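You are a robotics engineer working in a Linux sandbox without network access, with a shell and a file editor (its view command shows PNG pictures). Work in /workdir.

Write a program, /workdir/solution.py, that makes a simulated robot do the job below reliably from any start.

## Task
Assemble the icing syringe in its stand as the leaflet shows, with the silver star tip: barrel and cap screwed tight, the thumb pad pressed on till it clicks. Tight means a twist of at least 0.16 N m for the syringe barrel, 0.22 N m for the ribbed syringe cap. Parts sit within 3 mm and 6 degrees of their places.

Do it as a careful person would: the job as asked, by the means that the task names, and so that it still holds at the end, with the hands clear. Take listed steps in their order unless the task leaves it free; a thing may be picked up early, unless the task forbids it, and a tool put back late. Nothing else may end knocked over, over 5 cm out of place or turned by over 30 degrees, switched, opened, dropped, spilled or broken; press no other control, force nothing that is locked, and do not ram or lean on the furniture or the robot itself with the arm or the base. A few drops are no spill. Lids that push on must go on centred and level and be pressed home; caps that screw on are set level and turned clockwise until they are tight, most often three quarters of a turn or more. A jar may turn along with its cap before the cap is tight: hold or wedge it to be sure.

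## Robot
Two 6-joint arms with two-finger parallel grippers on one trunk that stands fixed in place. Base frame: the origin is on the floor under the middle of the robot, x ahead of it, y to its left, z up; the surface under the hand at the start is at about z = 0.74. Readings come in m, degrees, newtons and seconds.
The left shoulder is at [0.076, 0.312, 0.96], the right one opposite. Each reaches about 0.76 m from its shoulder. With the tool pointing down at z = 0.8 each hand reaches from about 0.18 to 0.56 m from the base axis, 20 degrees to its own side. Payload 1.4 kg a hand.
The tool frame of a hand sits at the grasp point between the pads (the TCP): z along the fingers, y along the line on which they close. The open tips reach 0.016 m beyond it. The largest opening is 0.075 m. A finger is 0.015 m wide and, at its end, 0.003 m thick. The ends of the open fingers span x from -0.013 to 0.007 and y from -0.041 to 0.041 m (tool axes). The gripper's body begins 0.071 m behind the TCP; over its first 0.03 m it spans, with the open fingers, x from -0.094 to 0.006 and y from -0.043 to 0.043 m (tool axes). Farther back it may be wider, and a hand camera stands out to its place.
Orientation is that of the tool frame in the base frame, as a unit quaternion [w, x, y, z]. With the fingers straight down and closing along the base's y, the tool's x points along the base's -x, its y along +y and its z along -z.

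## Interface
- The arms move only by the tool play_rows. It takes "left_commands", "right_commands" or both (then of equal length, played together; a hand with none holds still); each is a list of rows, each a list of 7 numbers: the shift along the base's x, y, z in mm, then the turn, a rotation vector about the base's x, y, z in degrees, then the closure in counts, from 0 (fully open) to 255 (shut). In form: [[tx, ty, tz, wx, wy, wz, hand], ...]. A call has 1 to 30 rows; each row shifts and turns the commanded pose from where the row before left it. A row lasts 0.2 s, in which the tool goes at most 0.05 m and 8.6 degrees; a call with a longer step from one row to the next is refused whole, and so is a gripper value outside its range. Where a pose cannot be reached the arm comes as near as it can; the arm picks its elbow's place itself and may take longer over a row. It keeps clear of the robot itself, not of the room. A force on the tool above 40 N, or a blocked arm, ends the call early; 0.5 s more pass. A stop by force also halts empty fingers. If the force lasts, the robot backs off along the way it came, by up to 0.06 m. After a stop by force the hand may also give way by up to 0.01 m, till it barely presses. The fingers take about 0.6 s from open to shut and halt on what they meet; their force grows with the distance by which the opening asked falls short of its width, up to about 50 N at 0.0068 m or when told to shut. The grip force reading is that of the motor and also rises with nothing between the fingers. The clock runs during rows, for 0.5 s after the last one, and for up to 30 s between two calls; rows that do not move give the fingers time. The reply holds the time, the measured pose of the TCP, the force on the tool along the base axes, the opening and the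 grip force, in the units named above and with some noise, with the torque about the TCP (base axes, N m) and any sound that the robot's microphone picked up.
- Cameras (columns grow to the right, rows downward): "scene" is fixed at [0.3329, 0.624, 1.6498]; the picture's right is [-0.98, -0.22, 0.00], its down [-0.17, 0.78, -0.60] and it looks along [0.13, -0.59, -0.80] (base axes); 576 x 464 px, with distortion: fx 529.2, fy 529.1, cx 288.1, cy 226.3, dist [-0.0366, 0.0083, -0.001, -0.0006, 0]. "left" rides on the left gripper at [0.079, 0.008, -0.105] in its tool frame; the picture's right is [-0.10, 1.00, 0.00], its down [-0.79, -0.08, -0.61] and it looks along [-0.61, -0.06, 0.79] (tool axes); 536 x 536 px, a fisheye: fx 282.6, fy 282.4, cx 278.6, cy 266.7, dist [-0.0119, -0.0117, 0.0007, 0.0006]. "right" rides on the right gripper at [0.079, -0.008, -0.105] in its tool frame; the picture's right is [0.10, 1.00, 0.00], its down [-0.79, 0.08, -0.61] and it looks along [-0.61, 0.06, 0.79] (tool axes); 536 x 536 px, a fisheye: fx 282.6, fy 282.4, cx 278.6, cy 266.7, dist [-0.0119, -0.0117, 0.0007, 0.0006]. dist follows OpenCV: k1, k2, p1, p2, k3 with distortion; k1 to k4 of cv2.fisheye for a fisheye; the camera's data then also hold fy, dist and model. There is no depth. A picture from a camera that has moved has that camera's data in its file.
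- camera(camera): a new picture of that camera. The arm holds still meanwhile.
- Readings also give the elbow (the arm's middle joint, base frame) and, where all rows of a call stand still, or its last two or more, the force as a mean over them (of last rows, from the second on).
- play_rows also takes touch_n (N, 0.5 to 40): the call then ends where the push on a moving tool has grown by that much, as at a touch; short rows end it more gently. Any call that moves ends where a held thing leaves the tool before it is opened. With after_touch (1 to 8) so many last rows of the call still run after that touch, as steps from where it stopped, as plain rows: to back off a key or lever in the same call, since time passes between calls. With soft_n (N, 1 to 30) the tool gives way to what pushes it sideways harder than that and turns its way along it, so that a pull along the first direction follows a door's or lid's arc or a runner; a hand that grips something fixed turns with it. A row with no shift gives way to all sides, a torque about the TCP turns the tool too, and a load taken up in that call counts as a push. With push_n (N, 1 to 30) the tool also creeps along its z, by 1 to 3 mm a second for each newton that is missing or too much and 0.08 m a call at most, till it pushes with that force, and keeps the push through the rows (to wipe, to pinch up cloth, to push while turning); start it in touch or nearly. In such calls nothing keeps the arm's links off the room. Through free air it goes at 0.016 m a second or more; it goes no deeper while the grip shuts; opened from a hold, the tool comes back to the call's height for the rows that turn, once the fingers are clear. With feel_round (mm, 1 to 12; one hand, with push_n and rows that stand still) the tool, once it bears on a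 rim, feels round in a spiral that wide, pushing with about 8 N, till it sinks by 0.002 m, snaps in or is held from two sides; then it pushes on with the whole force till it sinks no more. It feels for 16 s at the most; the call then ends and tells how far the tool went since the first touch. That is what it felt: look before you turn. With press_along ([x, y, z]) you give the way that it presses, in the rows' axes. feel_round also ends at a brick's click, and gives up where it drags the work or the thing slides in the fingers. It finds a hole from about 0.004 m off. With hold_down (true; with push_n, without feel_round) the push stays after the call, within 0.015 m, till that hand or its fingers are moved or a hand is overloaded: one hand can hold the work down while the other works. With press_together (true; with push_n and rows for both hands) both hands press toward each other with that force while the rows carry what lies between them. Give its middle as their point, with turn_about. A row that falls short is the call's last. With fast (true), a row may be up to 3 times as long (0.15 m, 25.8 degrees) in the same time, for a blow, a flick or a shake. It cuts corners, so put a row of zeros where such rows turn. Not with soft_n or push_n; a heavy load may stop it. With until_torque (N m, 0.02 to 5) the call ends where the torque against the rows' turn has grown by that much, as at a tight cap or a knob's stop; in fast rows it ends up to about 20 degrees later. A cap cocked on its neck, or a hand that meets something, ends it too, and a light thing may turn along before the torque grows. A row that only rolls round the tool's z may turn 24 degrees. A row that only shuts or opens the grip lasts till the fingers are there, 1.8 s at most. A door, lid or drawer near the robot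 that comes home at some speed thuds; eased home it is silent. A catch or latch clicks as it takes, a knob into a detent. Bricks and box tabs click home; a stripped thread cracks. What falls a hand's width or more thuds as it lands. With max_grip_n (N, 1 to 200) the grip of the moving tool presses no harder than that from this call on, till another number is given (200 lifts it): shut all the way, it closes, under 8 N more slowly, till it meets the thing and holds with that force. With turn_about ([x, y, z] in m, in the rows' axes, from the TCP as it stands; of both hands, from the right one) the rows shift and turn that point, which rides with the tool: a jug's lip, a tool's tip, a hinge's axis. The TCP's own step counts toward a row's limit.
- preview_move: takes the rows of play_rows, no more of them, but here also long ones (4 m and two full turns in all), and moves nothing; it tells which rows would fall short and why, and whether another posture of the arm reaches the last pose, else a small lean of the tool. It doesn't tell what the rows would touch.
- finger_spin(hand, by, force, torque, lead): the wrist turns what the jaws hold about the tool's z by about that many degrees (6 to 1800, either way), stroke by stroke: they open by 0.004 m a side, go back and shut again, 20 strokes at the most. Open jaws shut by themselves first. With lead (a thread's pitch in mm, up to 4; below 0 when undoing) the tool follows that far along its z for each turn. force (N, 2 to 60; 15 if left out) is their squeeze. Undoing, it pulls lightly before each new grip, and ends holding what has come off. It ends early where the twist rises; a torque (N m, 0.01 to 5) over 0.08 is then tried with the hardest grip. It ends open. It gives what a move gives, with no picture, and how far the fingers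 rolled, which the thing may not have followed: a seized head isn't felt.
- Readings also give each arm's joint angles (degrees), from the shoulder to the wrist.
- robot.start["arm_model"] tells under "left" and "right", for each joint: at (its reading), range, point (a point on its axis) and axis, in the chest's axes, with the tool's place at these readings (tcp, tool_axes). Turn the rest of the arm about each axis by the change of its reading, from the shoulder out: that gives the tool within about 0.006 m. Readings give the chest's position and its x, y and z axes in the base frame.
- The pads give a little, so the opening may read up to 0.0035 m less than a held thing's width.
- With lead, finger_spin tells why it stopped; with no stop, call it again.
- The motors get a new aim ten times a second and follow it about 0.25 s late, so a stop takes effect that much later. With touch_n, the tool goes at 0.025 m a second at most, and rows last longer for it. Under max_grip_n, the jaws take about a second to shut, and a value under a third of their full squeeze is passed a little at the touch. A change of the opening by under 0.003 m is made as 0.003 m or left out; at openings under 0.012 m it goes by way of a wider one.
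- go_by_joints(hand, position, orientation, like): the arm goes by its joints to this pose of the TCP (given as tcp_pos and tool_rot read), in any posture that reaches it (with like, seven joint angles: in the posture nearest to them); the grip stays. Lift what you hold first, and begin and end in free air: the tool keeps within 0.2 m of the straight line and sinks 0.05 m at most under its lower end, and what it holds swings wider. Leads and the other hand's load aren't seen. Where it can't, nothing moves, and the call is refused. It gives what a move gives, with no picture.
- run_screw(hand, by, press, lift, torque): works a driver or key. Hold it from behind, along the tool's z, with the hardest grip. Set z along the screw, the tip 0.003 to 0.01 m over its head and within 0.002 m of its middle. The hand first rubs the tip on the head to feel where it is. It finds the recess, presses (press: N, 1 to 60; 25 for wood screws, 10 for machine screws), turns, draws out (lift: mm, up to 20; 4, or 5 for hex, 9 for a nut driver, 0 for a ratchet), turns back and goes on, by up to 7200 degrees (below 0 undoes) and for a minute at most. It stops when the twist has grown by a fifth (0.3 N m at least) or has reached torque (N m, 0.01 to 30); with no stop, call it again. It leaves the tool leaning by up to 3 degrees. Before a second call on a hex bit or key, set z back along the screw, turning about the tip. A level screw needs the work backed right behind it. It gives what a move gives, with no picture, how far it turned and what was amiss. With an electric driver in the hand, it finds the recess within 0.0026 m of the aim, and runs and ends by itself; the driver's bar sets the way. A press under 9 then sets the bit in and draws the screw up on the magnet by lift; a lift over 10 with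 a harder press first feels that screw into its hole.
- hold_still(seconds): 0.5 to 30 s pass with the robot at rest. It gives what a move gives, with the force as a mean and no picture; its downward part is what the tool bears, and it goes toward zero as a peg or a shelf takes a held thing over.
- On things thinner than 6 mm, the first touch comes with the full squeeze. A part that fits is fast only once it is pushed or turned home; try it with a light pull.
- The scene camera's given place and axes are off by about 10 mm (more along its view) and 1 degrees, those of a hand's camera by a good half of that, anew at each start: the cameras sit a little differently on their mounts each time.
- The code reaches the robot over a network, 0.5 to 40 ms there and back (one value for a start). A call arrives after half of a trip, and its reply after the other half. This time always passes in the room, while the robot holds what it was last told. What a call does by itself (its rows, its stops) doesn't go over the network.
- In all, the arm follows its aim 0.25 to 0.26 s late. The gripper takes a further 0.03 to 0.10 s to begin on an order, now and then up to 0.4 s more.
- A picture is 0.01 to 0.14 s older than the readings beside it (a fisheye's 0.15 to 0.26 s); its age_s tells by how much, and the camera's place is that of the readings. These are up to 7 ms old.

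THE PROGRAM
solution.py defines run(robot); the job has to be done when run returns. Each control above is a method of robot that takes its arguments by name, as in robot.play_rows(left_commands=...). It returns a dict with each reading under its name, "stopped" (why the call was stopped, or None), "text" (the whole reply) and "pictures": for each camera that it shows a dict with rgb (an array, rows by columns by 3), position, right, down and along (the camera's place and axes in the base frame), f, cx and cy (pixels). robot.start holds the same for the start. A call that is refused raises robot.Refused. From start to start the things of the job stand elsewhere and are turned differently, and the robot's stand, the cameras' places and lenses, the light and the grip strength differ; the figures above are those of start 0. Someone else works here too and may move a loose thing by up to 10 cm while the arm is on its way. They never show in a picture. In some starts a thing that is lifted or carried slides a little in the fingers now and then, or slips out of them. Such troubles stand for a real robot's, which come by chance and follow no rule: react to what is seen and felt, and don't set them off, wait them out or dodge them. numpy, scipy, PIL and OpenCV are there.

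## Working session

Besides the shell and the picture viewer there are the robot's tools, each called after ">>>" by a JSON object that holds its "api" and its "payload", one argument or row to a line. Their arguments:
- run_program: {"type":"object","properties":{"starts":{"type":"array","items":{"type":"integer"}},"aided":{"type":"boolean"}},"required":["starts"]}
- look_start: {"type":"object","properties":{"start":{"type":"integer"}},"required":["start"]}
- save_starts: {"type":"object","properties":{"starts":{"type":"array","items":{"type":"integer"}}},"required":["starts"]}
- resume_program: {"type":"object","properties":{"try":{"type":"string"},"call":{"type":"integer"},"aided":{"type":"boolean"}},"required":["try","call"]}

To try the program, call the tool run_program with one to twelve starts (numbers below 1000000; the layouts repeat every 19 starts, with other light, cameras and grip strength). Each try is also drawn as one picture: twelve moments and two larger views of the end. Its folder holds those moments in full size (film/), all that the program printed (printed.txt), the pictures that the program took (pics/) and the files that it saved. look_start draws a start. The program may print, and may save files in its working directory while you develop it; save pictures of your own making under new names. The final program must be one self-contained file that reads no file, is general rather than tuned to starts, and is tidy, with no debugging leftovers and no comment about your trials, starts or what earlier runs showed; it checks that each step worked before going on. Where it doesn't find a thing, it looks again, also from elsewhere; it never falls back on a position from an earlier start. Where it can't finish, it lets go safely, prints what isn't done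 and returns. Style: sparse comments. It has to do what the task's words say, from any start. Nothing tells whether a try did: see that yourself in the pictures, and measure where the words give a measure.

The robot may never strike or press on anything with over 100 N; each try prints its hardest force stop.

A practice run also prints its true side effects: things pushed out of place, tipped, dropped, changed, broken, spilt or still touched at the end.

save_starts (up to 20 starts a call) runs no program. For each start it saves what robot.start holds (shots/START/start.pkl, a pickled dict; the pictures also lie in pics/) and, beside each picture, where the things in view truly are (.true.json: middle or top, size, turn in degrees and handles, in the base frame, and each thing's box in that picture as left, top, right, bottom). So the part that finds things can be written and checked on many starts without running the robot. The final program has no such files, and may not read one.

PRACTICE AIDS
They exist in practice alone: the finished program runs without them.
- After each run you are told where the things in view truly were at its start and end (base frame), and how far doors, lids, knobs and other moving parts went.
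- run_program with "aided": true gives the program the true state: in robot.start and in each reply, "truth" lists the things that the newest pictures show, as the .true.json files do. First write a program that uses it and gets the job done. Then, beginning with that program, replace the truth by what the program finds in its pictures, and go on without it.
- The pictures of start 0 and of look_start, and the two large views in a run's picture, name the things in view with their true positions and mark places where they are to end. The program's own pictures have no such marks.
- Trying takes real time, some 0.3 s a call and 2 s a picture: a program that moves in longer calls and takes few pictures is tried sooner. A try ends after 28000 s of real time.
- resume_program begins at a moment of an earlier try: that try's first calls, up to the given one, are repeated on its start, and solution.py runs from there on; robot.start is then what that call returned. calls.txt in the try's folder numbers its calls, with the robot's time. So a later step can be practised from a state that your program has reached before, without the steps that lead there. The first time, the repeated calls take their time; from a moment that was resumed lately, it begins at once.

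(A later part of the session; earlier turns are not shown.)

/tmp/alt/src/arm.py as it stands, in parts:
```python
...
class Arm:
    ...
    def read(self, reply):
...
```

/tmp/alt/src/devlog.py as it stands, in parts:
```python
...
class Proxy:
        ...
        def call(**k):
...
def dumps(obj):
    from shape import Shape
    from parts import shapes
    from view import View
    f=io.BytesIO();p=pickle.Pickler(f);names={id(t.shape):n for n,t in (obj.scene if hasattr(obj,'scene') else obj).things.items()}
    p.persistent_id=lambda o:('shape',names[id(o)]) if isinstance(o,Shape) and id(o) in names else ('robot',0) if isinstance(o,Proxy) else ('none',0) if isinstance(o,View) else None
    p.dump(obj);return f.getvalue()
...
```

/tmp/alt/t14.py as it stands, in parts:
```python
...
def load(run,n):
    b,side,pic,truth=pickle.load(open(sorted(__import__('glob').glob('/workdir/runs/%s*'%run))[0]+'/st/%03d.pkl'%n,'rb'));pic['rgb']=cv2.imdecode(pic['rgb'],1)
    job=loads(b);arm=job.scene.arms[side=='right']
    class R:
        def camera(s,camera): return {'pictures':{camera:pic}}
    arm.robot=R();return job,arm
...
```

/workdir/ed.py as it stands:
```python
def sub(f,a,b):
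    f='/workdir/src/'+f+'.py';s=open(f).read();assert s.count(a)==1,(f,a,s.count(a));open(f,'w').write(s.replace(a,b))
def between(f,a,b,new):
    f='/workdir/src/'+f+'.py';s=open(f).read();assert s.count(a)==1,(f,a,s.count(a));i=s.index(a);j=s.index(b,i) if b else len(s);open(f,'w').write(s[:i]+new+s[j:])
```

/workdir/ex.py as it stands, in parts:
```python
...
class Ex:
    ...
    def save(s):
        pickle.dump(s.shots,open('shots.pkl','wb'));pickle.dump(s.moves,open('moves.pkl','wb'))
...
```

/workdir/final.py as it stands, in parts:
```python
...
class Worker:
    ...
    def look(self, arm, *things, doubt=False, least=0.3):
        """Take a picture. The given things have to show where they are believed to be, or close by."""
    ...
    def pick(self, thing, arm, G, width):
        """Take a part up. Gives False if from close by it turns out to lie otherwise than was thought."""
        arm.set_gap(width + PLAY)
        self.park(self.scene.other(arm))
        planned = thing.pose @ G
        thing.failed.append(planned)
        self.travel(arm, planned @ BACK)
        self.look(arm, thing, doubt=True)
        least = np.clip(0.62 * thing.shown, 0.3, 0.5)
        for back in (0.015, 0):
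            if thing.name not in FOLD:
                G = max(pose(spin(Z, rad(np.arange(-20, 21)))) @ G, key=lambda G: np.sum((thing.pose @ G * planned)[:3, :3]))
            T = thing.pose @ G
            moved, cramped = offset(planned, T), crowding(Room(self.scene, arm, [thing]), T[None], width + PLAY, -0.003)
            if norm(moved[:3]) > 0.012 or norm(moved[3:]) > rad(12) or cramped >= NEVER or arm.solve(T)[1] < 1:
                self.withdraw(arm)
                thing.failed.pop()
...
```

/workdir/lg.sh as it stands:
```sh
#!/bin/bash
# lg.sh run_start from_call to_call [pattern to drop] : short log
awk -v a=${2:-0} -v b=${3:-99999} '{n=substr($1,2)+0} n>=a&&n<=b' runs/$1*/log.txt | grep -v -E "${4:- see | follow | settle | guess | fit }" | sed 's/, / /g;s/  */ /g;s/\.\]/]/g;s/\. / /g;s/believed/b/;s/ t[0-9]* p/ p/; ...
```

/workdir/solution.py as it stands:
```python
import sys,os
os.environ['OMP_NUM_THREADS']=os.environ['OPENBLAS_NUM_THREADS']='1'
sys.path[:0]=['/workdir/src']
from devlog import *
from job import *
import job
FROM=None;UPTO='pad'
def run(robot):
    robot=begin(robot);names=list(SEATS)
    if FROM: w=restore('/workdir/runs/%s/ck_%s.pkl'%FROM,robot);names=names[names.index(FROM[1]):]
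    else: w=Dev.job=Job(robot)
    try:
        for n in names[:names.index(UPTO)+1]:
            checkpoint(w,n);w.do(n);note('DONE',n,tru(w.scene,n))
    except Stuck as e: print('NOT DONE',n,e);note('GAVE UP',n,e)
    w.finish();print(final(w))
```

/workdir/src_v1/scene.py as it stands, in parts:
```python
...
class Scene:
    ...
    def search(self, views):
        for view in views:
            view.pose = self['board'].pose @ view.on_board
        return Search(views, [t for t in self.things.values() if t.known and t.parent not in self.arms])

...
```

```bash
cd /workdir; N=45 W=170 ./lg.sh 052_start75 130 175 "follow|settle|fit |see |found"
```

```text
c131 p36 watch stand 0.9222 412.8
c131 p36 guess tip 0.8516 0.861 0.861 98.23 [0.8 -1.2 -0.5 | -0.4 -0.8 0.0]
c131 p36 guess tip 0.8516 0.8497 0.8497 99.59 [0.5 -0.5 -2.9 | -0.2 -0.7 0.1]
c131 p36 guess tip 0.8516 0.1427 0.1427 169 [-1.6 2.4 -1.8 | 0.1 0.8 0.0]
c131 p36 CHECK tip 0.8516 98.33 0 [0.1 -0.2 0.1 | 0.2 -0.3 0.0] tip true [ 0 0 68] tilt 0 b [0.0 -0.3 68.4]
c131 p36 DONE tip tip true [ 0 0 68] tilt 0 b [0.0 -0.3 68.4]
c131 p36 === checkpoint barrel
c131 p36 pick barrel left 3.159 beta 60 [-0.0087 -0 0.0706]
c134 p37 guess barrel 0.3105 0.3135 0.3135 575.4 [0.7 0.1 -0.6 | 0.0 0.0 -0.1]
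c134 p37 guess barrel 0.3105 0.3135 0.3135 575.4 [0.7 0.1 -0.6 | 0.0 0.0 -0.1]
c134 p37 guess barrel 0.3105 0.2708 0.2708 602.5 [0.0 0.0 0.0 | 0.0 0.0 0.0]
c134 p37 guess barrel 0.3105 0.352 0.352 542.8 [1.7 0.3 0.2 | 0.0 -0.9 0.1]
c134 p37 guess barrel 0.3105 0.1386 0.1386 559.3 [0.0 0.0 0.0 | -0.0 0.0 0.0]
c134 p37 guess barrel 0.3105 0.1039 0.1039 561.5 [0.0 0.0 0.0 | 0.0 -0.0 0.0]
c134 p37 guess barrel 0.3105 0.3121 0.3121 572.8 [1.0 0.1 -0.5 | 0.0 -0.1 -0.2]
c134 p37 guess barrel 0.3105 0.353 0.353 538.3 [2.2 0.6 0.4 | -0.0 -1.1 0.1]
c134 p37 guess barrel 0.3105 0.2746 0.2746 599.4 [-0.0 0.0 0.0 | 0.0 0.0 0.0]
c134 p37 guess barrel 0.3105 0.3248 0.3248 468.9 [2.1 0.9 -2.1 | -0.4 -1.8 -0.4]
c134 p37 guess barrel 0.3105 0.3254 0.3254 499.5 [0.8 0.4 -1.2 | -0.4 -0.8 -0.1]
c134 p37 guess barrel 0.3105 0.2945 0.2945 534.3 [0.0 0.0 0.0 | 0.0 0.0 0.0]
c134 p37 watch barrel 0.4776 574.8
c136 p38 guess barrel 0.2403 0.2391 0.2391 571.8 [-0.0 0.0 0.0 | 0.0 0.0 0.0]
c136 p38 guess barrel 0.2403 0.2391 0.2391 571.8 [-0.0 0.0 0.0 | 0.0 0.0 0.0]
c136 p38 guess barrel 0.2403 0.2174 0.2174 598.8 [-0.0 0.0 0.0 | 0.0 0.0 0.0]
c136 p38 guess barrel 0.2403 0.2628 0.2628 553.4 [0.0 0.0 0.0 | 0.0 0.0 0.0]
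c136 p38 guess barrel 0.2403 0.1348 0.1348 558.2 [0.0 -0.0 0.0 | 0.0 0.0 0.0]
c136 p38 guess barrel 0.2403 0.1531 0.1531 601 [0.0 0.0 0.0 | -0.0 -0.0 -0.0]
c136 p38 watch barrel 0.3697 582.9
c138 p39 guess barrel 0.2043 0.2192 0.2192 566.3 [0.0 0.0 0.0 | 0.0 0.0 0.0]
c138 p39 guess barrel 0.2043 0.2192 0.2192 566.3 [0.0 0.0 0.0 | 0.0 0.0 0.0]
c138 p39 guess barrel 0.2043 0.2251 0.2251 504.5 [-0.0 0.0 0.0 | 0.0 0.0 0.0]
c138 p39 guess barrel 0.2043 0.1625 0.1625 570.4 [0.0 0.0 0.0 | 0.0 0.0 0.0]
c138 p39 guess barrel 0.2043 0.1673 0.1673 583 [0.0 0.0 0.0 | 0.0 -0.0 -0.0]
c138 p39 guess barrel 0.2043 0.1556 0.1556 561.7 [-0.0 0.0 0.0 | 0.0 -0.0 -0.0]
c138 p39 watch barrel 0.3143 551.7
c139 p39 gap 0.0432 0.044 23.1
c141 p40 guess barrel 0.2516 0.2421 0.2421 463.6 [0.0 -0.0 0.0 | -0.0 0.0 0.0]
c141 p40 guess barrel 0.2516 0.5549 0.5549 93 [0.0 -0.4 -0.3 | -0.0 -0.2 -0.2]
c141 p40 guess barrel 0.2516 0.5058 0.5058 90 [1.3 -0.1 -1.0 | -0.1 -0.3 -0.3]
c141 p40 guess barrel 0.2516 0.4603 0.4603 89 [0.5 -0.2 -0.5 | -0.1 -0.1 -0.1]
c141 p40 guess barrel 0.2516 0.4712 0.4712 83 [0.1 -0.4 -0.1 | -0.2 -0.1 -0.3]
c141 p40 guess barrel 0.2516 0.4279 0.4279 82 [-0.2 -0.7 -0.2 | -0.3 -0.2 -0.6]
c141 p40 guess barrel 0.2516 0.2421 0.2421 463.6 [0.0 -0.0 0.0 | -0.0 0.0 0.0]
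c141 p40 guess barrel 0.2516 0.5549 0.5549 93 [0.0 -0.4 -0.3 | -0.0 -0.2 -0.2]
c141 p40 guess barrel 0.2516 0.5058 0.5058 90 [1.3 -0.1 -1.0 | -0.1 -0.3 -0.3]
```

```bash
cd /workdir; cat > t41.py <<'E'
import glob,re,sys,collections
import numpy as np
S=collections.defaultdict(list)
for d in sorted(glob.glob('runs/05[0-27-9]_*')+glob.glob('runs/06*')):
    try: L=open(d+'/log.txt').read().split('\n')
    except: continue
    cur=None
    for l in L:
        m=re.search(r' pick (\w+) (left|right)',l)
        if m: cur=[m.group(1),d[5:],l.split()[2],[],'']; S[cur[0]].append(cur); continue
        if cur:
            m=re.search(r'watch (\w+) ([-\d.e]+) ',l)
            if m and m.group(1)==cur[0]: cur[3].append(round(float(m.group(2)),2))
            if 'STUCK' in l or 'MOVED' in l: cur[4]=l.split(None,3)[3][:40]; cur=None
            elif ' gap ' in l: cur=None
for n,v in S.items():
    ok=[c for c in v if not c[4] and c[3]]
    print(n,len(v),'first: pct', np.percentile([c[3][0] for c in ok],[0,5,20,50]).round(2),'min: pct',np.percentile([min(c[3]) for c in ok],[0,5,20,50]).round(2))
    for c in sorted(ok,key=lambda c:c[3][0])[:4]: print('    ',c[1:4])
    print('   not:',[(c[1][:3]+'_'+c[1][9:],c[3]) for c in v if c[4]])
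E
python t41.py
```

```text
stand 42 first: pct [0.77 0.79 0.82 0.86] min: pct [0.71 0.73 0.77 0.81]
     ['052_start79', 'p11', [0.77, 0.71, 0.71]]
     ['050_start52', 'p11', [0.78, 0.74, 0.76]]
     ['051_start60', 'p11', [0.79, 0.74, 0.75]]
     ['050_start51', 'p11', [0.8, 0.84, 0.83]]
   not: [('057_93', [0.09])]
nose 41 first: pct [0.59 0.66 0.69 0.72] min: pct [0.51 0.62 0.64 0.67]
     ['050_start56', 'p18', [0.59, 0.56, 0.51]]
     ['052_start79', 'p18', [0.65, 0.62, 0.61]]
     ['051_start65', 'p19', [0.66, 0.7, 0.64]]
     ['050_start55', 'p19', [0.67, 0.66, 0.71]]
   not: [('051_63', [0.02])]
tip 43 first: pct [0.51 0.68 0.75 0.9 ] min: pct [0.51 0.62 0.71 0.87]
     ['050_start51', 'p33', [0.51, 0.77, 0.96]]
     ['057_start51', 'p33', [0.62, 0.69, 0.96]]
     ['052_start82', 'p27', [0.68, 0.66, 0.67]]
     ['050_start69', 'p33', [0.69, 0.52, 0.94]]
   not: []
barrel 95 first: pct [0.48 0.62 0.67 0.73] min: pct [0.31 0.57 0.66 0.73]
     ['052_start75', 'p36', [0.48, 0.37, 0.31]]
     ['051_start65', 'p35', [0.54, 0.52, 0.49]]
     ['052_start82', 'p42', [0.55, 0.63, 0.74]]
     ['051_start65', 'p42', [0.56, 0.7, 0.8]]
   not: [('051_61', [0.07]), ('051_67', [0.12]), ('052_76', [0.43]), ('052_76', [0.81]), ('057_77', [0.07])]
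roll 40 first: pct [0.61 0.7  0.77 0.8 ] min: pct [0.57 0.61 0.69 0.78]
     ['051_start66', 'p55', [0.61, 0.65, 0.61]]
     ['057_start85', 'p55', [0.66, 0.71, 0.62]]
     ['051_start64', 'p56', [0.7, 0.57, 0.57]]
     ['051_start59', 'p55', [0.72, 0.8, 0.75]]
   not: []
plunger 47 first: pct [0.54 0.58 0.65 0.74] min: pct [0.45 0.45 0.59 0.68]
     ['051_start64', 'p64', [0.54, 0.48, 0.45]]
     ['057_start83', 'p65', [0.55, 0.47, 0.45]]
     ['051_start60', 'p70', [0.58, 0.52, 0.46]]
     ['052_start82', 'p64', [0.58, 0.64, 0.61]]
   not: []
grip 41 first: pct [0.54 0.59 0.61 0.68] min: pct [0.54 0.58 0.61 0.66]
     ['050_start54', 'p72', [0.54, 0.66, 0.64]]
     ['052_start73', 'p71', [0.55, 0.66, 0.65]]
     ['052_start78', 'p77', [0.59, 0.69, 0.71]]
     ['057_start77', 'p101', [0.6]]
   not: [('050_56', [0.73, 0.02])]
cap 45 first: pct [0.69 0.73 0.76 0.8 ] min: pct [0.53 0.61 0.67 0.71]
     ['051_start61', 'p95', [0.69, 0.56, 0.56]]
     ['057_start90', 'p80', [0.72, 0.74, 0.74]]
     ['050_start69', 'p92', [0.73, 0.75, 0.71]]
     ['051_start60', 'p93', [0.73, 0.72, 0.67]]
   not: []
pad 44 first: pct [0.65 0.67 0.71 0.78] min: pct [0.5  0.53 0.68 0.73]
     ['050_start57', 'p112', [0.65, 0.7, 0.7]]
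     ['052_start76', 'p95', [0.66, 0.6, 0.5]]
     ['050_start56', 'p121', [0.67, 0.58, 0.53]]
     ['051_start64', 'p93', [0.67, 0.71, 0.68]]
   not: [('050_57', [0.73, 0.54, 0.42]), ('052_73', [0.05]), ('052_82', [0.04])]
```

```bash
cd /workdir; python - <<'E'
from ed import *
sub('work',"""        self.look(arm, thing, doubt=True)
        least =""","""        self.look(arm, thing, doubt=True, least=0.55 if len(thing.failed) == 1 else 0.3)
        least =""")
E
cp -r src src_v8; python build.py; wc final.py; grep -n "failed" src/*.py
```

```text
lines 2167 dups set()
unused top []
unused methods []
unused attrs set()
dev words []
long lines []
  2167  14094 111335 final.py
src/belief.py:30:        self.merit, self.shown, self.failed = 0.0, 0.0, []
src/devlog.py:76:    for t in job.scene.things.values(): t.__dict__.setdefault('failed',[])
src/grasp.py:179:        cost[good] += 2 * room.screened(T[good]) + sum(0.6 * (norm(T[good] - F, axis=(1, 2)) < 0.3) for F in thing.failed)
src/work.py:123:        thing.failed.append(planned)
src/work.py:125:        self.look(arm, thing, doubt=True, least=0.55 if len(thing.failed) == 1 else 0.3)
src/work.py:135:                thing.failed.pop()
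src/work.py:155:                thing.failed.clear()
```

```bash
cd /workdir; cp final.py solution.py; cp final.py final_v2.py; python -c "import ast,sys; ast.parse(open('solution.py').read())"; sed -n 1,140p solution.py
```

```text
"""Assembles the icing syringe in its stand.

The hand cameras keep up one belief about where the parts are and how far the arms are from their readings.
Each part is then fetched, lined up over the stand, lowered, let go and checked, in the order of the leaflet.
"""
from collections import namedtuple
from contextlib import suppress

import cv2
import numpy as np
from scipy import ndimage
from scipy.linalg import block_diag
from scipy.spatial import cKDTree
from scipy.spatial.transform import Rotation

X, Y, Z = np.eye(3)
DOWN = np.diag([-1.0, 1.0, -1.0])
rad, deg, norm = np.radians, np.degrees, np.linalg.norm


def unit(v):
    v = np.asarray(v, float)
    return v / np.maximum(norm(v, axis=-1, keepdims=True), 1e-12)


def rot(v):
    return Rotation.from_rotvec(v).as_matrix()


def rotvec(R):
    return Rotation.from_matrix(R).as_rotvec()


def spin(axis, angle):
    K, a = np.cross(np.eye(3), axis), np.asarray(angle)[..., None, None]
    return np.eye(3) + np.sin(a) * K + (1 - np.cos(a)) * (K @ K)


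def angle(a, b):
    return deg(np.arccos(np.clip(np.sum(unit(a) * unit(b), -1), -1, 1)))


def align(a, b):
    """The least rotation that takes direction a to direction b."""
    c = np.cross(a, b)
    if norm(c) < 1e-9:
        c = np.cross(a, X if abs(a[0]) < 0.9 else Y)
    return rot(unit(c) * rad(angle(a, b)))


def pose(R=np.eye(3), p=(0, 0, 0)):
    R, p = np.asarray(R, float), np.asarray(p, float)
    T = np.zeros(np.broadcast_shapes(R.shape[:-2], p.shape[:-1]) + (4, 4))
    T[..., :3, :3], T[..., :3, 3], T[..., 3, 3] = R, p, 1
    return T


def inv(T):
    R = np.swapaxes(T[..., :3, :3], -1, -2)
    return pose(R, -(R @ T[..., :3, 3:])[..., 0])


def apply(T, P):
    return np.asarray(P) @ np.swapaxes(T[..., :3, :3], -1, -2) + (T[:3, 3] if T.ndim == 2 else T[..., None, :3, 3])


def shifted(T, d):
    return pose(T[..., :3, :3], T[..., :3, 3] + d)


def nudged(T, d):
    """T shifted by d[:3] and turned about its own origin by d[3:], both in the outer frame."""
    return pose(rot(d[3:]) @ T[:3, :3], T[:3, 3] + d[:3])


def offset(A, B):
    """The nudge that takes pose A to pose B."""
    return np.r_[B[:3, 3] - A[:3, 3], rotvec(B[:3, :3] @ A[:3, :3].T)]


def leaning(heading, lean, roll=0.0):
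    """Tool axes with the fingers leaning from straight down toward a heading (degrees)."""
    return spin(Z, rad(heading)) @ spin(Y, -rad(lean)) @ DOWN @ spin(Z, rad(roll))


def twists(R, p):
    """Shifts along the axes R and turns about them at p, as motions of the whole space."""
    return np.block([[R, np.cross(p, R.T).T], [np.zeros((3, 3)), R]])


def ramp(x, a, b):
    return np.float32(np.clip((x - a) / (b - a), 0, 1))


def spread(mm, degrees):
    """Standard deviations of a pose."""
    return np.r_[np.ones(3) * mm / 1000, np.ones(3) * rad(degrees)]


def grid(*axes):
    return np.stack(np.meshgrid(*axes, indexing='ij'), -1).reshape(-1, len(axes))


class Chain:
    """Closed-form kinematics of one arm, in angles that mean the same for both arms."""
    USED = [0, 1, 3, 4, 5, 6]
    ZERO = rad([0, 0, 90, 90, 90, 0])
    SHOULDER = np.array([0.02, 0.96])
    UPPER, FORE, WRIST = 0.264, np.array([0.245, 0.06]), 0.074
    TCP = np.array([0.044, 0.0, 0.1663])
    WEIGHTS = np.array([9.8, 10.8, 4.4, 7.4]) * (np.arange(6)[:, None] < [2, 3, 4, 6])

    def __init__(self, model, side):
        self.base = np.array([*model['point'][0][:2], 0.0])
        self.sign = np.array([-1, 1, 1, 1, 1, 1] if side == 'left' else [1, 1, 1, 1, -1, -1])
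        self.range = np.sort((rad(model['range'])[self.USED].T - self.ZERO) * self.sign, axis=0)

    def angles(self, reading):
        return (rad(reading)[self.USED] - self.ZERO) * self.sign

    def links(self, q):
        """Points on and directions of the six joint axes, and the tool's pose."""
        q = np.moveaxis(np.asarray(q, float), -1, 0)
        R1 = spin(Z, q[0])
        R2, R3, R4 = (R1 @ spin(Y, a) for a in np.cumsum(q[1:4], axis=0))
        R5 = R4 @ spin(X, q[4])
        R = R5 @ spin(Z, q[5]) @ DOWN
        shoulder = self.base + R1 @ [self.SHOULDER[0], 0, self.SHOULDER[1]]
        elbow = shoulder + R2 @ [0, 0, self.UPPER]
        pitch = elbow + R3 @ [self.FORE[0], 0, self.FORE[1]]
        wrist = pitch - R4 @ [0, 0, self.WRIST]
        points = np.stack([self.base + 0 * wrist, shoulder, elbow, pitch, wrist, wrist], -2)
        axes = np.stack([R1 @ Z, R1 @ Y, R1 @ Y, R1 @ Y, R4 @ X, R5 @ Z], -2)
        return points, axes, pose(R, wrist + R @ self.TCP)

    def forward(self, q):
        return self.links(q)[2]

    def jacobian(self, q):
        points, axes, T = self.links(q)
```

>>> {"api": "run_program", "payload": {
  "starts": [100,101,102,103,104,105,106]
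}}

```text
start 100: the program ran to its end; ended at 905 s after 554 calls; force stops 0; side effects: none; picture: runs/058_start100/film.png
truly, at the start (base frame, m): syringe stand middle [0.587, -0.005, 0.782], turned 83.0 degrees; six-sided syringe nose middle [0.522, 0.115, 0.765], turned -90.0 degrees; collared star tip middle [0.476, 0.062, 0.776], turned -38.0 degrees; chilled buttercream roll middle [0.589, 0.328, 0.781], turned 180.0 degrees; syringe plunger middle [0.552, -0.108, 0.792], turned -43.0 degrees; winged finger grip middle [0.459, -0.202, 0.754], turned 128.0 degrees; syringe barrel middle [0.503, 0.381, 0.772], turned -112.0 degrees; ribbed syringe cap middle [0.581, -0.349, 0.758], turned 88.0 degrees; thumb pad middle [0.522, -0.372, 0.76], turned -90.0 degrees; collared plain tip middle [0.522, 0.237, 0.781], turned -90.0 degrees; syringe parts board middle [0.522, 0.0, 0.763], turned -90.0 degrees
truly, at the end (base frame, m): syringe stand middle [0.275, -0.031, 0.772], turned 44.0 degrees; six-sided syringe nose middle [0.275, -0.031, 0.811], turned 43.0 degrees; collared star tip middle [0.275, -0.031, 0.808], turned -75.0 degrees; chilled buttercream roll middle [0.276, -0.031, 0.866], turned 118.0 degrees; syringe plunger middle [0.275, -0.031, 0.939], turned -16.0 degrees; winged finger grip middle [0.275, -0.031, 0.913], turned 163.0 degrees; syringe barrel middle [0.275, -0.031, 0.872], turned -158.0 degrees; ribbed syringe cap middle [0.275, -0.031, 0.926], turned 8.0 degrees; thumb pad middle [0.275, -0.031, 0.983], turned 28.0 degrees; collared plain tip middle [0.522, 0.237, 0.78], turned -90.0 degrees

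start 101: the program ran to its end; ended at 976 s after 600 calls; force stops 0; side effects: none; picture: runs/058_start101/film.png
truly, at the start (base frame, m): syringe stand middle [0.524, -0.106, 0.782], turned 89.0 degrees; six-sided syringe nose middle [0.484, 0.183, 0.76], turned -179.0 degrees; collared star tip middle [0.511, 0.097, 0.776], turned 53.0 degrees; chilled buttercream roll middle [0.55, 0.274, 0.781], turned -130.0 degrees; syringe plunger middle [0.638, -0.204, 0.792], turned -35.0 degrees; winged finger grip middle [0.496, -0.291, 0.753], turned -79.0 degrees; syringe barrel middle [0.629, 0.321, 0.769], turned 142.0 degrees; ribbed syringe cap middle [0.572, -0.4, 0.758], turned -90.0 degrees; thumb pad middle [0.608, -0.541, 0.75], turned -35.0 degrees
truly, at the end (base frame, m): syringe stand middle [0.317, -0.074, 0.772], turned 104.0 degrees; six-sided syringe nose middle [0.317, -0.074, 0.811], turned -137.0 degrees; collared star tip middle [0.317, -0.074, 0.808], turned -7.0 degrees; chilled buttercream roll middle [0.317, -0.074, 0.866], turned 174.0 degrees; syringe plunger middle [0.317, -0.073, 0.939], turned -6.0 degrees; winged finger grip middle [0.317, -0.073, 0.913], turned -89.0 degrees; syringe barrel middle [0.317, -0.074, 0.872], turned 49.0 degrees; ribbed syringe cap middle [0.317, -0.074, 0.926], turned -7.0 degrees; thumb pad middle [0.317, -0.073, 0.983], turned 167.0 degrees

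start 102: the program ran to its end; ended at 1007 s after 610 calls; force stops 0; side effects: none; picture: runs/058_start102/film.png
truly, at the start (base frame, m): syringe stand middle [0.558, 0.001, 0.78], turned -100.0 degrees; six-sided syringe nose middle [0.383, 0.22, 0.76], turned -3.0 degrees; collared star tip middle [0.395, 0.327, 0.766], turned 176.0 degrees; chilled buttercream roll middle [0.589, 0.387, 0.756], turned 90.0 degrees; syringe plunger middle [0.6, -0.282, 0.773], turned -157.0 degrees; winged finger grip middle [0.491, -0.194, 0.754], turned -31.0 degrees; syringe barrel middle [0.467, 0.417, 0.769], turned 130.0 degrees; ribbed syringe cap middle [0.472, -0.3, 0.758], turned -90.0 degrees; thumb pad middle [0.478, -0.411, 0.751], turned 11.0 degrees; collared plain tip middle [0.472, 0.237, 0.781], turned -90.0 degrees; syringe parts board middle [0.472, 0.0, 0.763], turned -90.0 degrees
truly, at the end (base frame, m): syringe stand middle [0.278, -0.043, 0.772], turned -60.0 degrees; six-sided syringe nose middle [0.278, -0.043, 0.811], turned 59.0 degrees; collared star tip middle [0.278, -0.043, 0.808], turned 113.0 degrees; chilled buttercream roll middle [0.278, -0.044, 0.866], turned -63.0 degrees; syringe plunger middle [0.277, -0.043, 0.939], turned -78.0 degrees; winged finger grip middle [0.278, -0.043, 0.913], turned 0.0 degrees; syringe barrel middle [0.278, -0.043, 0.872], turned 116.0 degrees; ribbed syringe cap middle [0.278, -0.043, 0.926], turned -65.0 degrees; thumb pad middle [0.277, -0.043, 0.983], turned -154.0 degrees; collared plain tip middle [0.472, 0.237, 0.78], turned -90.0 degrees

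start 103: the program ran to its end; ended at 987 s after 592 calls; force stops 0; side effects: none; picture: runs/058_start103/film.png
truly, at the start (base frame, m): syringe stand middle [0.522, 0.0, 0.782], turned -90.0 degrees; six-sided syringe nose middle [0.577, 0.14, 0.765], turned -59.0 degrees; collared star tip middle [0.47, 0.109, 0.776], turned 100.0 degrees; chilled buttercream roll middle [0.549, 0.349, 0.781], turned 118.0 degrees; syringe plunger middle [0.564, -0.11, 0.792], turned -69.0 degrees; winged finger grip middle [0.473, -0.185, 0.754], turned -12.0 degrees; syringe barrel middle [0.47, 0.297, 0.772], turned -34.0 degrees; ribbed syringe cap middle [0.59, -0.375, 0.758], turned -113.0 degrees; thumb pad middle [0.477, -0.115, 0.76], turned -25.0 degrees; collared plain tip middle [0.522, 0.237, 0.781], turned -90.0 degrees; syringe parts board middle [0.522, 0.0, 0.763], turned -90.0 degrees
truly, at the end (base frame, m): syringe stand middle [0.283, -0.04, 0.772], turned -121.0 degrees; six-sided syringe nose middle [0.283, -0.04, 0.811], turned -122.0 degrees; collared star tip middle [0.283, -0.041, 0.808], turned 69.0 degrees; chilled buttercream roll middle [0.283, -0.041, 0.866], turned 39.0 degrees; syringe plunger middle [0.283, -0.04, 0.939], turned -35.0 degrees; winged finger grip middle [0.283, -0.04, 0.913], turned 87.0 degrees; syringe barrel middle [0.283, -0.04, 0.872], turned -71.0 degrees; ribbed syringe cap middle [0.283, -0.04, 0.926], turned -146.0 degrees; thumb pad middle [0.283, -0.04, 0.983], turned 51.0 degrees; collared plain tip middle [0.522, 0.237, 0.78], turned -90.0 degrees

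start 104: the program ran to its end; ended at 886 s after 548 calls; force stops 0; side effects: none; picture: runs/058_start104/film.png
truly, at the start (base frame, m): syringe stand middle [0.533, 0.055, 0.782], turned -15.0 degrees; six-sided syringe nose middle [0.386, 0.197, 0.761], turned 3.0 degrees; collared star tip middle [0.421, 0.306, 0.776], turned -140.0 degrees; chilled buttercream roll middle [0.552, 0.464, 0.771], turned 88.0 degrees; syringe plunger middle [0.472, -0.065, 0.792], turned -90.0 degrees; winged finger grip middle [0.415, -0.206, 0.754], turned -63.0 degrees; syringe barrel middle [0.553, 0.392, 0.77], turned -1.0 degrees; ribbed syringe cap middle [0.551, -0.293, 0.756], turned -79.0 degrees; thumb pad middle [0.411, -0.099, 0.76], turned -68.0 degrees; collared plain tip middle [0.472, 0.287, 0.781], turned -90.0 degrees; syringe parts board middle [0.472, 0.05, 0.763], turned -90.0 degrees
truly, at the end (base frame, m): syringe stand middle [0.274, -0.036, 0.772], turned -61.0 degrees; six-sided syringe nose middle [0.274, -0.036, 0.811], turned 58.0 degrees; collared star tip middle [0.274, -0.036, 0.808], turned 173.0 degrees; chilled buttercream roll middle [0.275, -0.036, 0.866], turned -1.0 degrees; syringe plunger middle [0.274, -0.035, 0.939], turned -77.0 degrees; winged finger grip middle [0.274, -0.036, 0.913], turned 90.0 degrees; syringe barrel middle [0.274, -0.036, 0.872], turned 176.0 degrees; ribbed syringe cap middle [0.274, -0.036, 0.926], turned -120.0 degrees; thumb pad middle [0.274, -0.035, 0.983], turned -8.0 degrees; collared plain tip middle [0.472, 0.287, 0.78], turned -90.0 degrees

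start 105: the program ran to its end; ended at 913 s after 537 calls; force stops 0; side effects: none; picture: runs/058_start105/film.png
truly, at the start (base frame, m): syringe stand middle [0.515, 0.023, 0.782], turned -157.0 degrees; six-sided syringe nose middle [0.48, 0.19, 0.76], turned 115.0 degrees; collared star tip middle [0.61, 0.205, 0.776], turned -13.0 degrees; chilled buttercream roll middle [0.553, 0.345, 0.781], turned 116.0 degrees; syringe plunger middle [0.536, -0.095, 0.792], turned 20.0 degrees; winged finger grip middle [0.572, -0.253, 0.754], turned -30.0 degrees; syringe barrel middle [0.612, 0.463, 0.762], turned -73.0 degrees; ribbed syringe cap middle [0.488, -0.391, 0.755], turned -35.0 degrees; thumb pad middle [0.63, -0.465, 0.753], turned 159.0 degrees
truly, at the end (base frame, m): syringe stand middle [0.318, -0.08, 0.772], turned 163.0 degrees; six-sided syringe nose middle [0.318, -0.08, 0.811], turned -18.0 degrees; collared star tip middle [0.318, -0.081, 0.808], turned -73.0 degrees; chilled buttercream roll middle [0.319, -0.08, 0.866], turned 71.0 degrees; syringe plunger middle [0.319, -0.08, 0.939], turned 34.0 degrees; winged finger grip middle [0.318, -0.08, 0.913], turned -17.0 degrees; syringe barrel middle [0.318, -0.08, 0.872], turned -157.0 degrees; ribbed syringe cap middle [0.318, -0.08, 0.926], turned 91.0 degrees; thumb pad middle [0.319, -0.08, 0.983], turned -49.0 degrees; collared plain tip middle [0.572, 0.187, 0.78], turned -90.0 degrees

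start 106: the program ran to its end; ended at 923 s after 558 calls; force stops 0; side effects: none; picture: runs/058_start106/film.png
truly, at the start (base frame, m): syringe stand middle [0.568, -0.007, 0.782], turned -178.0 degrees; six-sided syringe nose middle [0.485, 0.115, 0.765], turned 32.0 degrees; collared star tip middle [0.489, 0.185, 0.776], turned 22.0 degrees; chilled buttercream roll middle [0.543, 0.422, 0.771], turned 102.0 degrees; syringe plunger middle [0.582, -0.178, 0.792], turned 106.0 degrees; winged finger grip middle [0.437, -0.218, 0.751], turned -105.0 degrees; syringe barrel middle [0.581, 0.353, 0.772], turned -144.0 degrees; ribbed syringe cap middle [0.558, -0.315, 0.758], turned -45.0 degrees; thumb pad middle [0.52, -0.198, 0.76], turned -115.0 degrees; collared plain tip middle [0.522, 0.237, 0.781], turned -90.0 degrees
truly, at the end (base frame, m): syringe stand middle [0.273, -0.043, 0.772], turned -138.0 degrees; six-sided syringe nose middle [0.273, -0.043, 0.811], turned 161.0 degrees; collared star tip middle [0.273, -0.044, 0.808], turned -31.0 degrees; chilled buttercream roll middle [0.274, -0.044, 0.866], turned 39.0 degrees; syringe plunger middle [0.272, -0.044, 0.939], turned 148.0 degrees; winged finger grip middle [0.272, -0.044, 0.913], turned -94.0 degrees; syringe barrel middle [0.273, -0.043, 0.872], turned -41.0 degrees; ribbed syringe cap middle [0.273, -0.043, 0.926], turned -11.0 degrees; thumb pad middle [0.272, -0.044, 0.983], turned -12.0 degrees; collared plain tip middle [0.522, 0.237, 0.781], turned -90.0 degrees
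```

View /workdir/runs/058_start103/film.png

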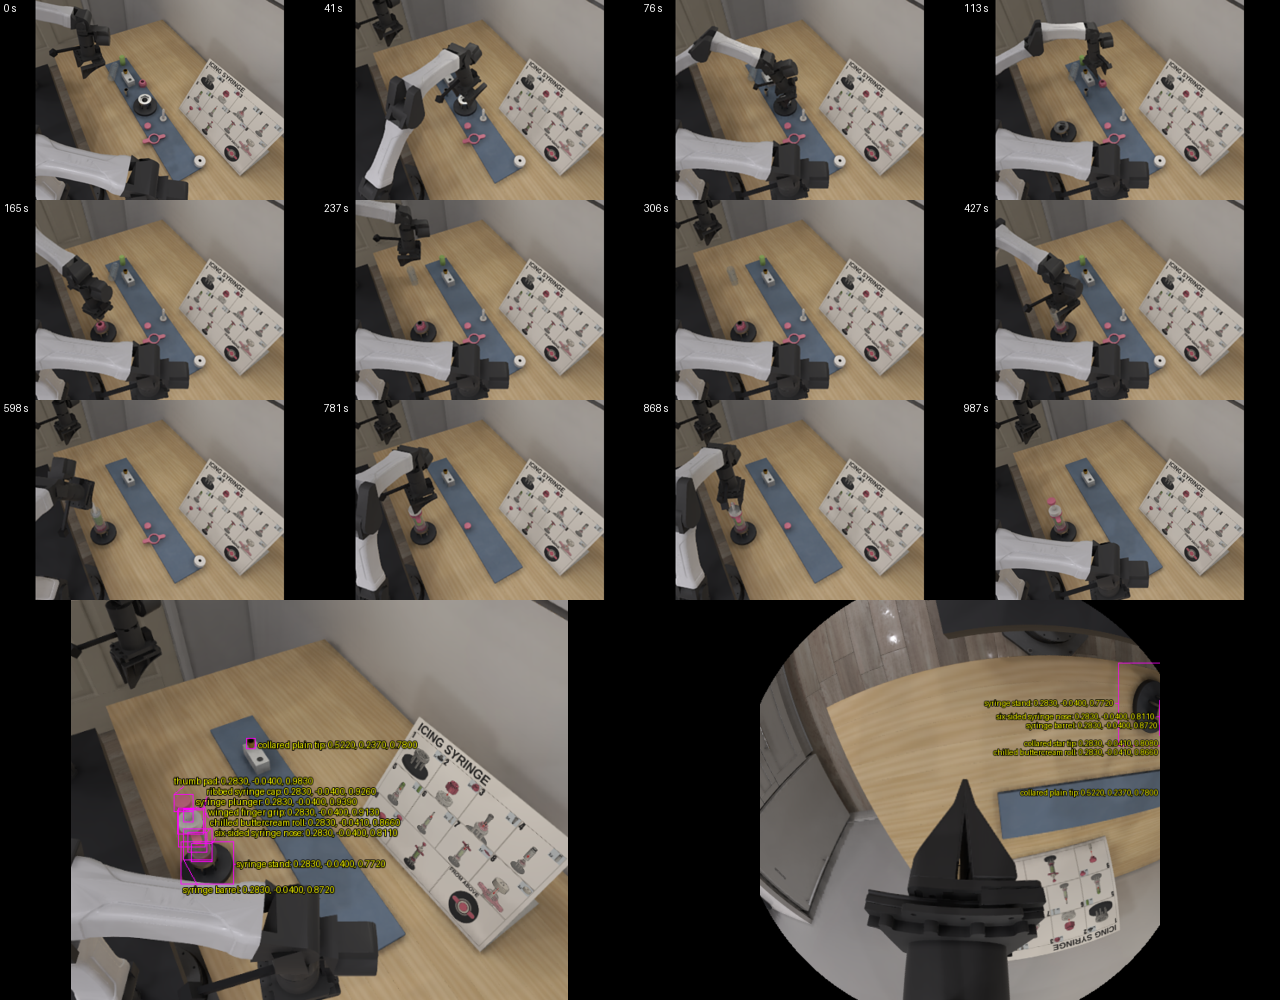

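```bash
cd /workdir; for d in runs/058_*; do echo $d $(wc -c < $d/printed.txt) $(grep -c -i snap $d/calls.txt) $(grep -c -i -E "thud|crack" $d/calls.txt); done; tail -12 runs/058_start103/calls.txt | cut -c1-250; ls runs/058_start103 runs/058_start103/film
```

```text
runs/058_start100 0 0 0
runs/058_start101 0 0 0
runs/058_start102 0 0 0
runs/058_start103 0 0 0
runs/058_start104 0 0 0
runs/058_start105 0 0 0
runs/058_start106 0 0 0
577 958.5 s play_rows
578 959.4 s play_rows
579 960.4 s play_rows
580 962.4 s play_rows
581 963.1 s go_by_joints
582 964.1 s play_rows
583 966.4 s play_rows
584 966.4 s camera
585 974.7 s play_rows
586 979.6 s play_rows
587 986.2 s play_rows
588 986.9 s play_rows
runs/058_start103:
calls.txt
film
film.png
pics
printed.txt
solution.py

runs/058_start103/film:
00_0s.png
01_41s.png
02_76s.png
03_113s.png
04_165s.png
05_237s.png
06_306s.png
07_427s.png
08_598s.png
09_781s.png
10_868s.png
11_987s.png
```

```bash
cd /workdir; ls -t v | tail -40 | tr '\n' ' '; ls v | grep -i leaf; ls start0/pics; python - <<'E'
import json
d=json.load(open('shots/0/pics/'+[f for f in __import__('os').listdir('shots/0/pics') if 'scene' in f and 'true' in f][0]))
print(json.dumps(d)[:2500])
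E
```

```text
a.png b.png c.png d.png 000_left.json
000_left.png
000_right.json
000_right.png
000_scene.json
000_scene.png
{"time_s": 0.0, "things": [{"name": "syringe stand", "centre": [0.522, 0.05, 0.782], "size": [0.12, 0.12, 0.064], "yaw": -90.0, "tilt": 0, "foot_top_z": [0.75, 0.814], "box": [232, 225, 291, 281]}, {"name": "six-sided syringe nose", "centre": [0.465, 0.177, 0.765], "size": [0.04, 0.046, 0.03], "yaw": 93.0, "tilt": 0, "foot_top_z": [0.75, 0.78], "box": [263, 300, 286, 326]}, {"name": "collared star tip", "centre": [0.477, 0.259, 0.776], "size": [0.024, 0.024, 0.053], "yaw": -77.0, "tilt": 0, "foot_top_z": [0.75, 0.803], "box": [250, 336, 264, 356]}, {"name": "chilled buttercream roll", "centre": [0.458, 0.329, 0.781], "size": [0.032, 0.032, 0.062], "yaw": 102.0, "tilt": 0, "foot_top_z": [0.75, 0.812], "box": [248, 372, 269, 401]}, {"name": "syringe plunger", "centre": [0.573, -0.052, 0.792], "size": [0.033, 0.033, 0.084], "yaw": 80.0, "tilt": 0, "foot_top_z": [0.75, 0.834], "box": [242, 188, 257, 219]}, {"name": "winged finger grip", "centre": [0.579, -0.148, 0.754], "size": [0.106, 0.051, 0.009], "yaw": -88.0, "tilt": 0, "foot_top_z": [0.75, 0.759], "box": [246, 162, 269, 199]}, {"name": "syringe barrel", "centre": [0.555, 0.341, 0.772], "size": [0.044, 0.044, 0.112], "yaw": 132.0, "tilt": 90, "foot_top_z": [0.75, 0.794], "box": [180, 349, 225, 419]}, {"name": "ribbed syringe cap", "centre": [0.494, -0.171, 0.758], "size": [0.049, 0.049, 0.017], "yaw": -167.0, "tilt": 0, "foot_top_z": [0.75, 0.767], "box": [286, 167, 307, 187]}, {"name": "thumb pad", "centre": [0.632, -0.308, 0.75], "size": [0.032, 0.032, 0.02], "yaw": 34.0, "tilt": 180, "foot_top_z": [0.74, 0.76], "box": [246, 125, 259, 138]}, {"name": "collared plain tip", "centre": [0.522, 0.287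, 0.781], "size": [0.024, 0.024, 0.053], "yaw": -90.0, "tilt": 0, "foot_top_z": [0.754, 0.807], "box": [220, 344, 235, 360]}]}
```

```bash
cd /workdir; ls runs/058_start103/pics | head -30 | tr '\n' ' '; python - <<'E'
from PIL import Image
import glob
fs=sorted(glob.glob('runs/058_start103/pics/*.png'))[:14]
ims=[Image.open(f).convert('RGB').resize((268,268)) for f in fs]
W=Image.new('RGB',(268*5,268*3))
for i,im in enumerate(ims): W.paste(im,(268*(i%5),268*(i//5)))
W.save('v/a.png'); print([f.split('/')[-1] for f in fs])
E
```

```text
000_left.json 000_left.png 000_right.json 000_right.png 000_scene.json 000_scene.png 006_left.json 006_left.png 008_left.json 008_left.png 011_left.json 011_left.png 013_left.json 013_left.png 016_left.json 016_left.png 019_right.json 019_right.png 021_right.json 021_right.png 024_right.json 024_right.png 026_right.json 026_right.png 029_right.json 029_right.png 034_left.json 034_left.png 036_left.json 036_left.png ['000_left.png', '000_right.png', '000_scene.png', '006_left.png', '008_left.png', '011_left.png', '013_left.png', '016_left.png', '019_right.png', '021_right.png', '024_right.png', '026_right.png', '029_right.png', '034_left.png']
```

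View /workdir/v/a.png

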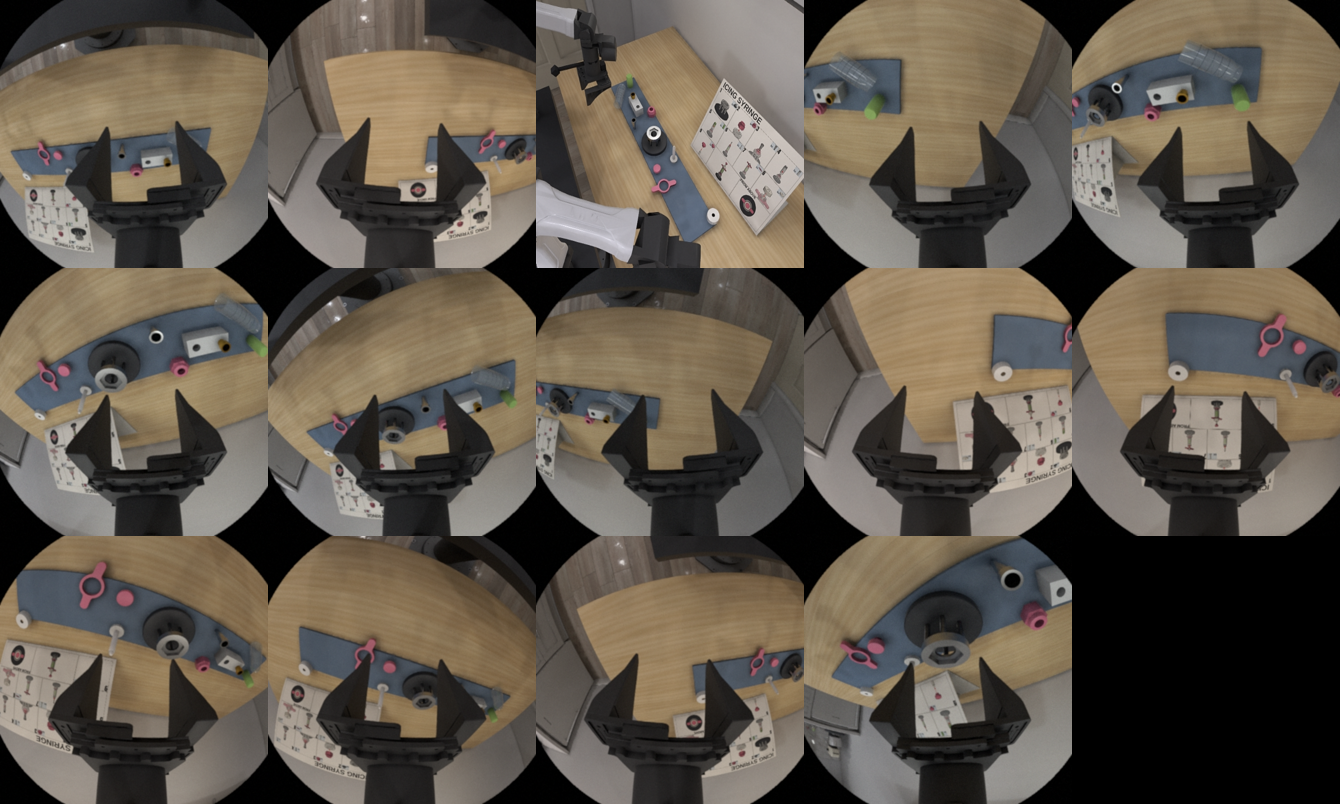

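```bash
cd /workdir; ls -d runs/00[0-9]* | tr '\n' ' '; python - <<'E'
from PIL import Image
import glob
fs=sorted(glob.glob('runs/00[1-4]_start0/pics/*.png'))
fs=[f for f in fs if '000_' not in f][:30]
ims=[Image.open(f).convert('RGB').resize((200,200)) for f in fs]
W=Image.new('RGB',(200*6,200*5))
for i,im in enumerate(ims): W.paste(im,(200*(i%6),200*(i//6)))
W.save('v/a.png'); print([(i,f[5:8]+f.split('/')[-1][:-4]) for i,f in enumerate(fs)])
E
```

```text
runs/002_start7 runs/003_start0 runs/004_start0 runs/005_start0 runs/005_start13 runs/005_start4 runs/005_start9 runs/006_start0 runs/006_start13 runs/006_start9 runs/007_start0 runs/007_start15 runs/007_start2 runs/007_start8 runs/008_start0 runs/008_start3 runs/009_start0 [(0, '003046_right'), (1, '003051_right'), (2, '003053_right'), (3, '003055_right'), (4, '003057_right'), (5, '003059_right'), (6, '004002_right'), (7, '004004_right'), (8, '004007_right'), (9, '004009_right'), (10, '004011_right'), (11, '004013_right'), (12, '004018_right'), (13, '004023_right'), (14, '004028_right'), (15, '004032_right'), (16, '004037_right'), (17, '004043_left'), (18, '004048_left'), (19, '004053_left'), (20, '004057_left'), (21, '004062_left')]
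```

View /workdir/v/a.png

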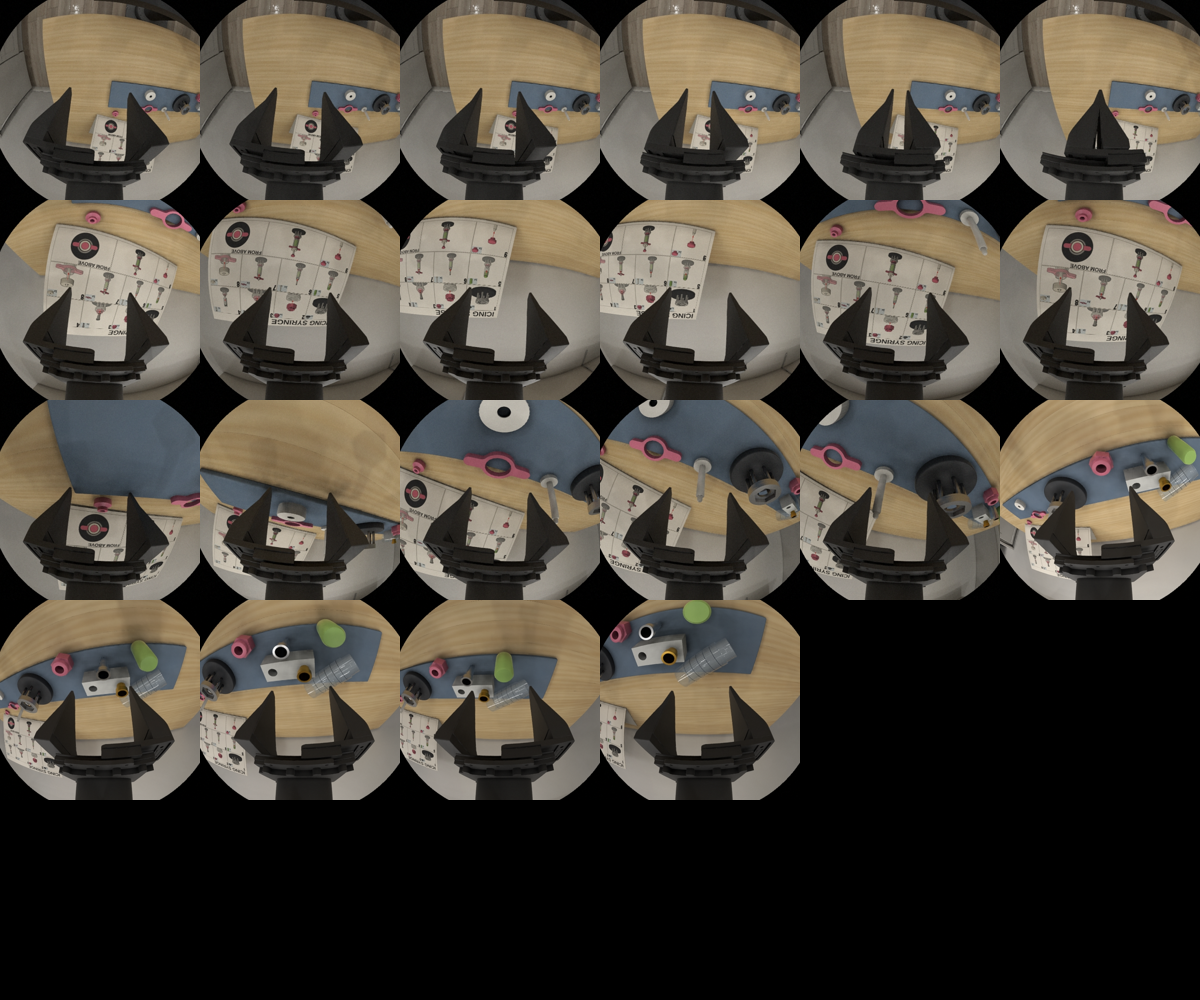

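```bash
cd /workdir; python - <<'E'
from PIL import Image
a=Image.open('runs/004_start0/pics/011_right.png').convert('RGB').crop((20,80,440,420)).rotate(180).resize((1050,850),Image.LANCZOS)
b=Image.open('runs/004_start0/pics/004_right.png').convert('RGB').crop((10,30,440,370)).rotate(180).resize((1075,850),Image.LANCZOS)
W=Image.new('RGB',(1075,1700)); W.paste(a,(0,0)); W.paste(b,(0,850)); W.save('v/a.png')
E
```

```text
(no output)
```

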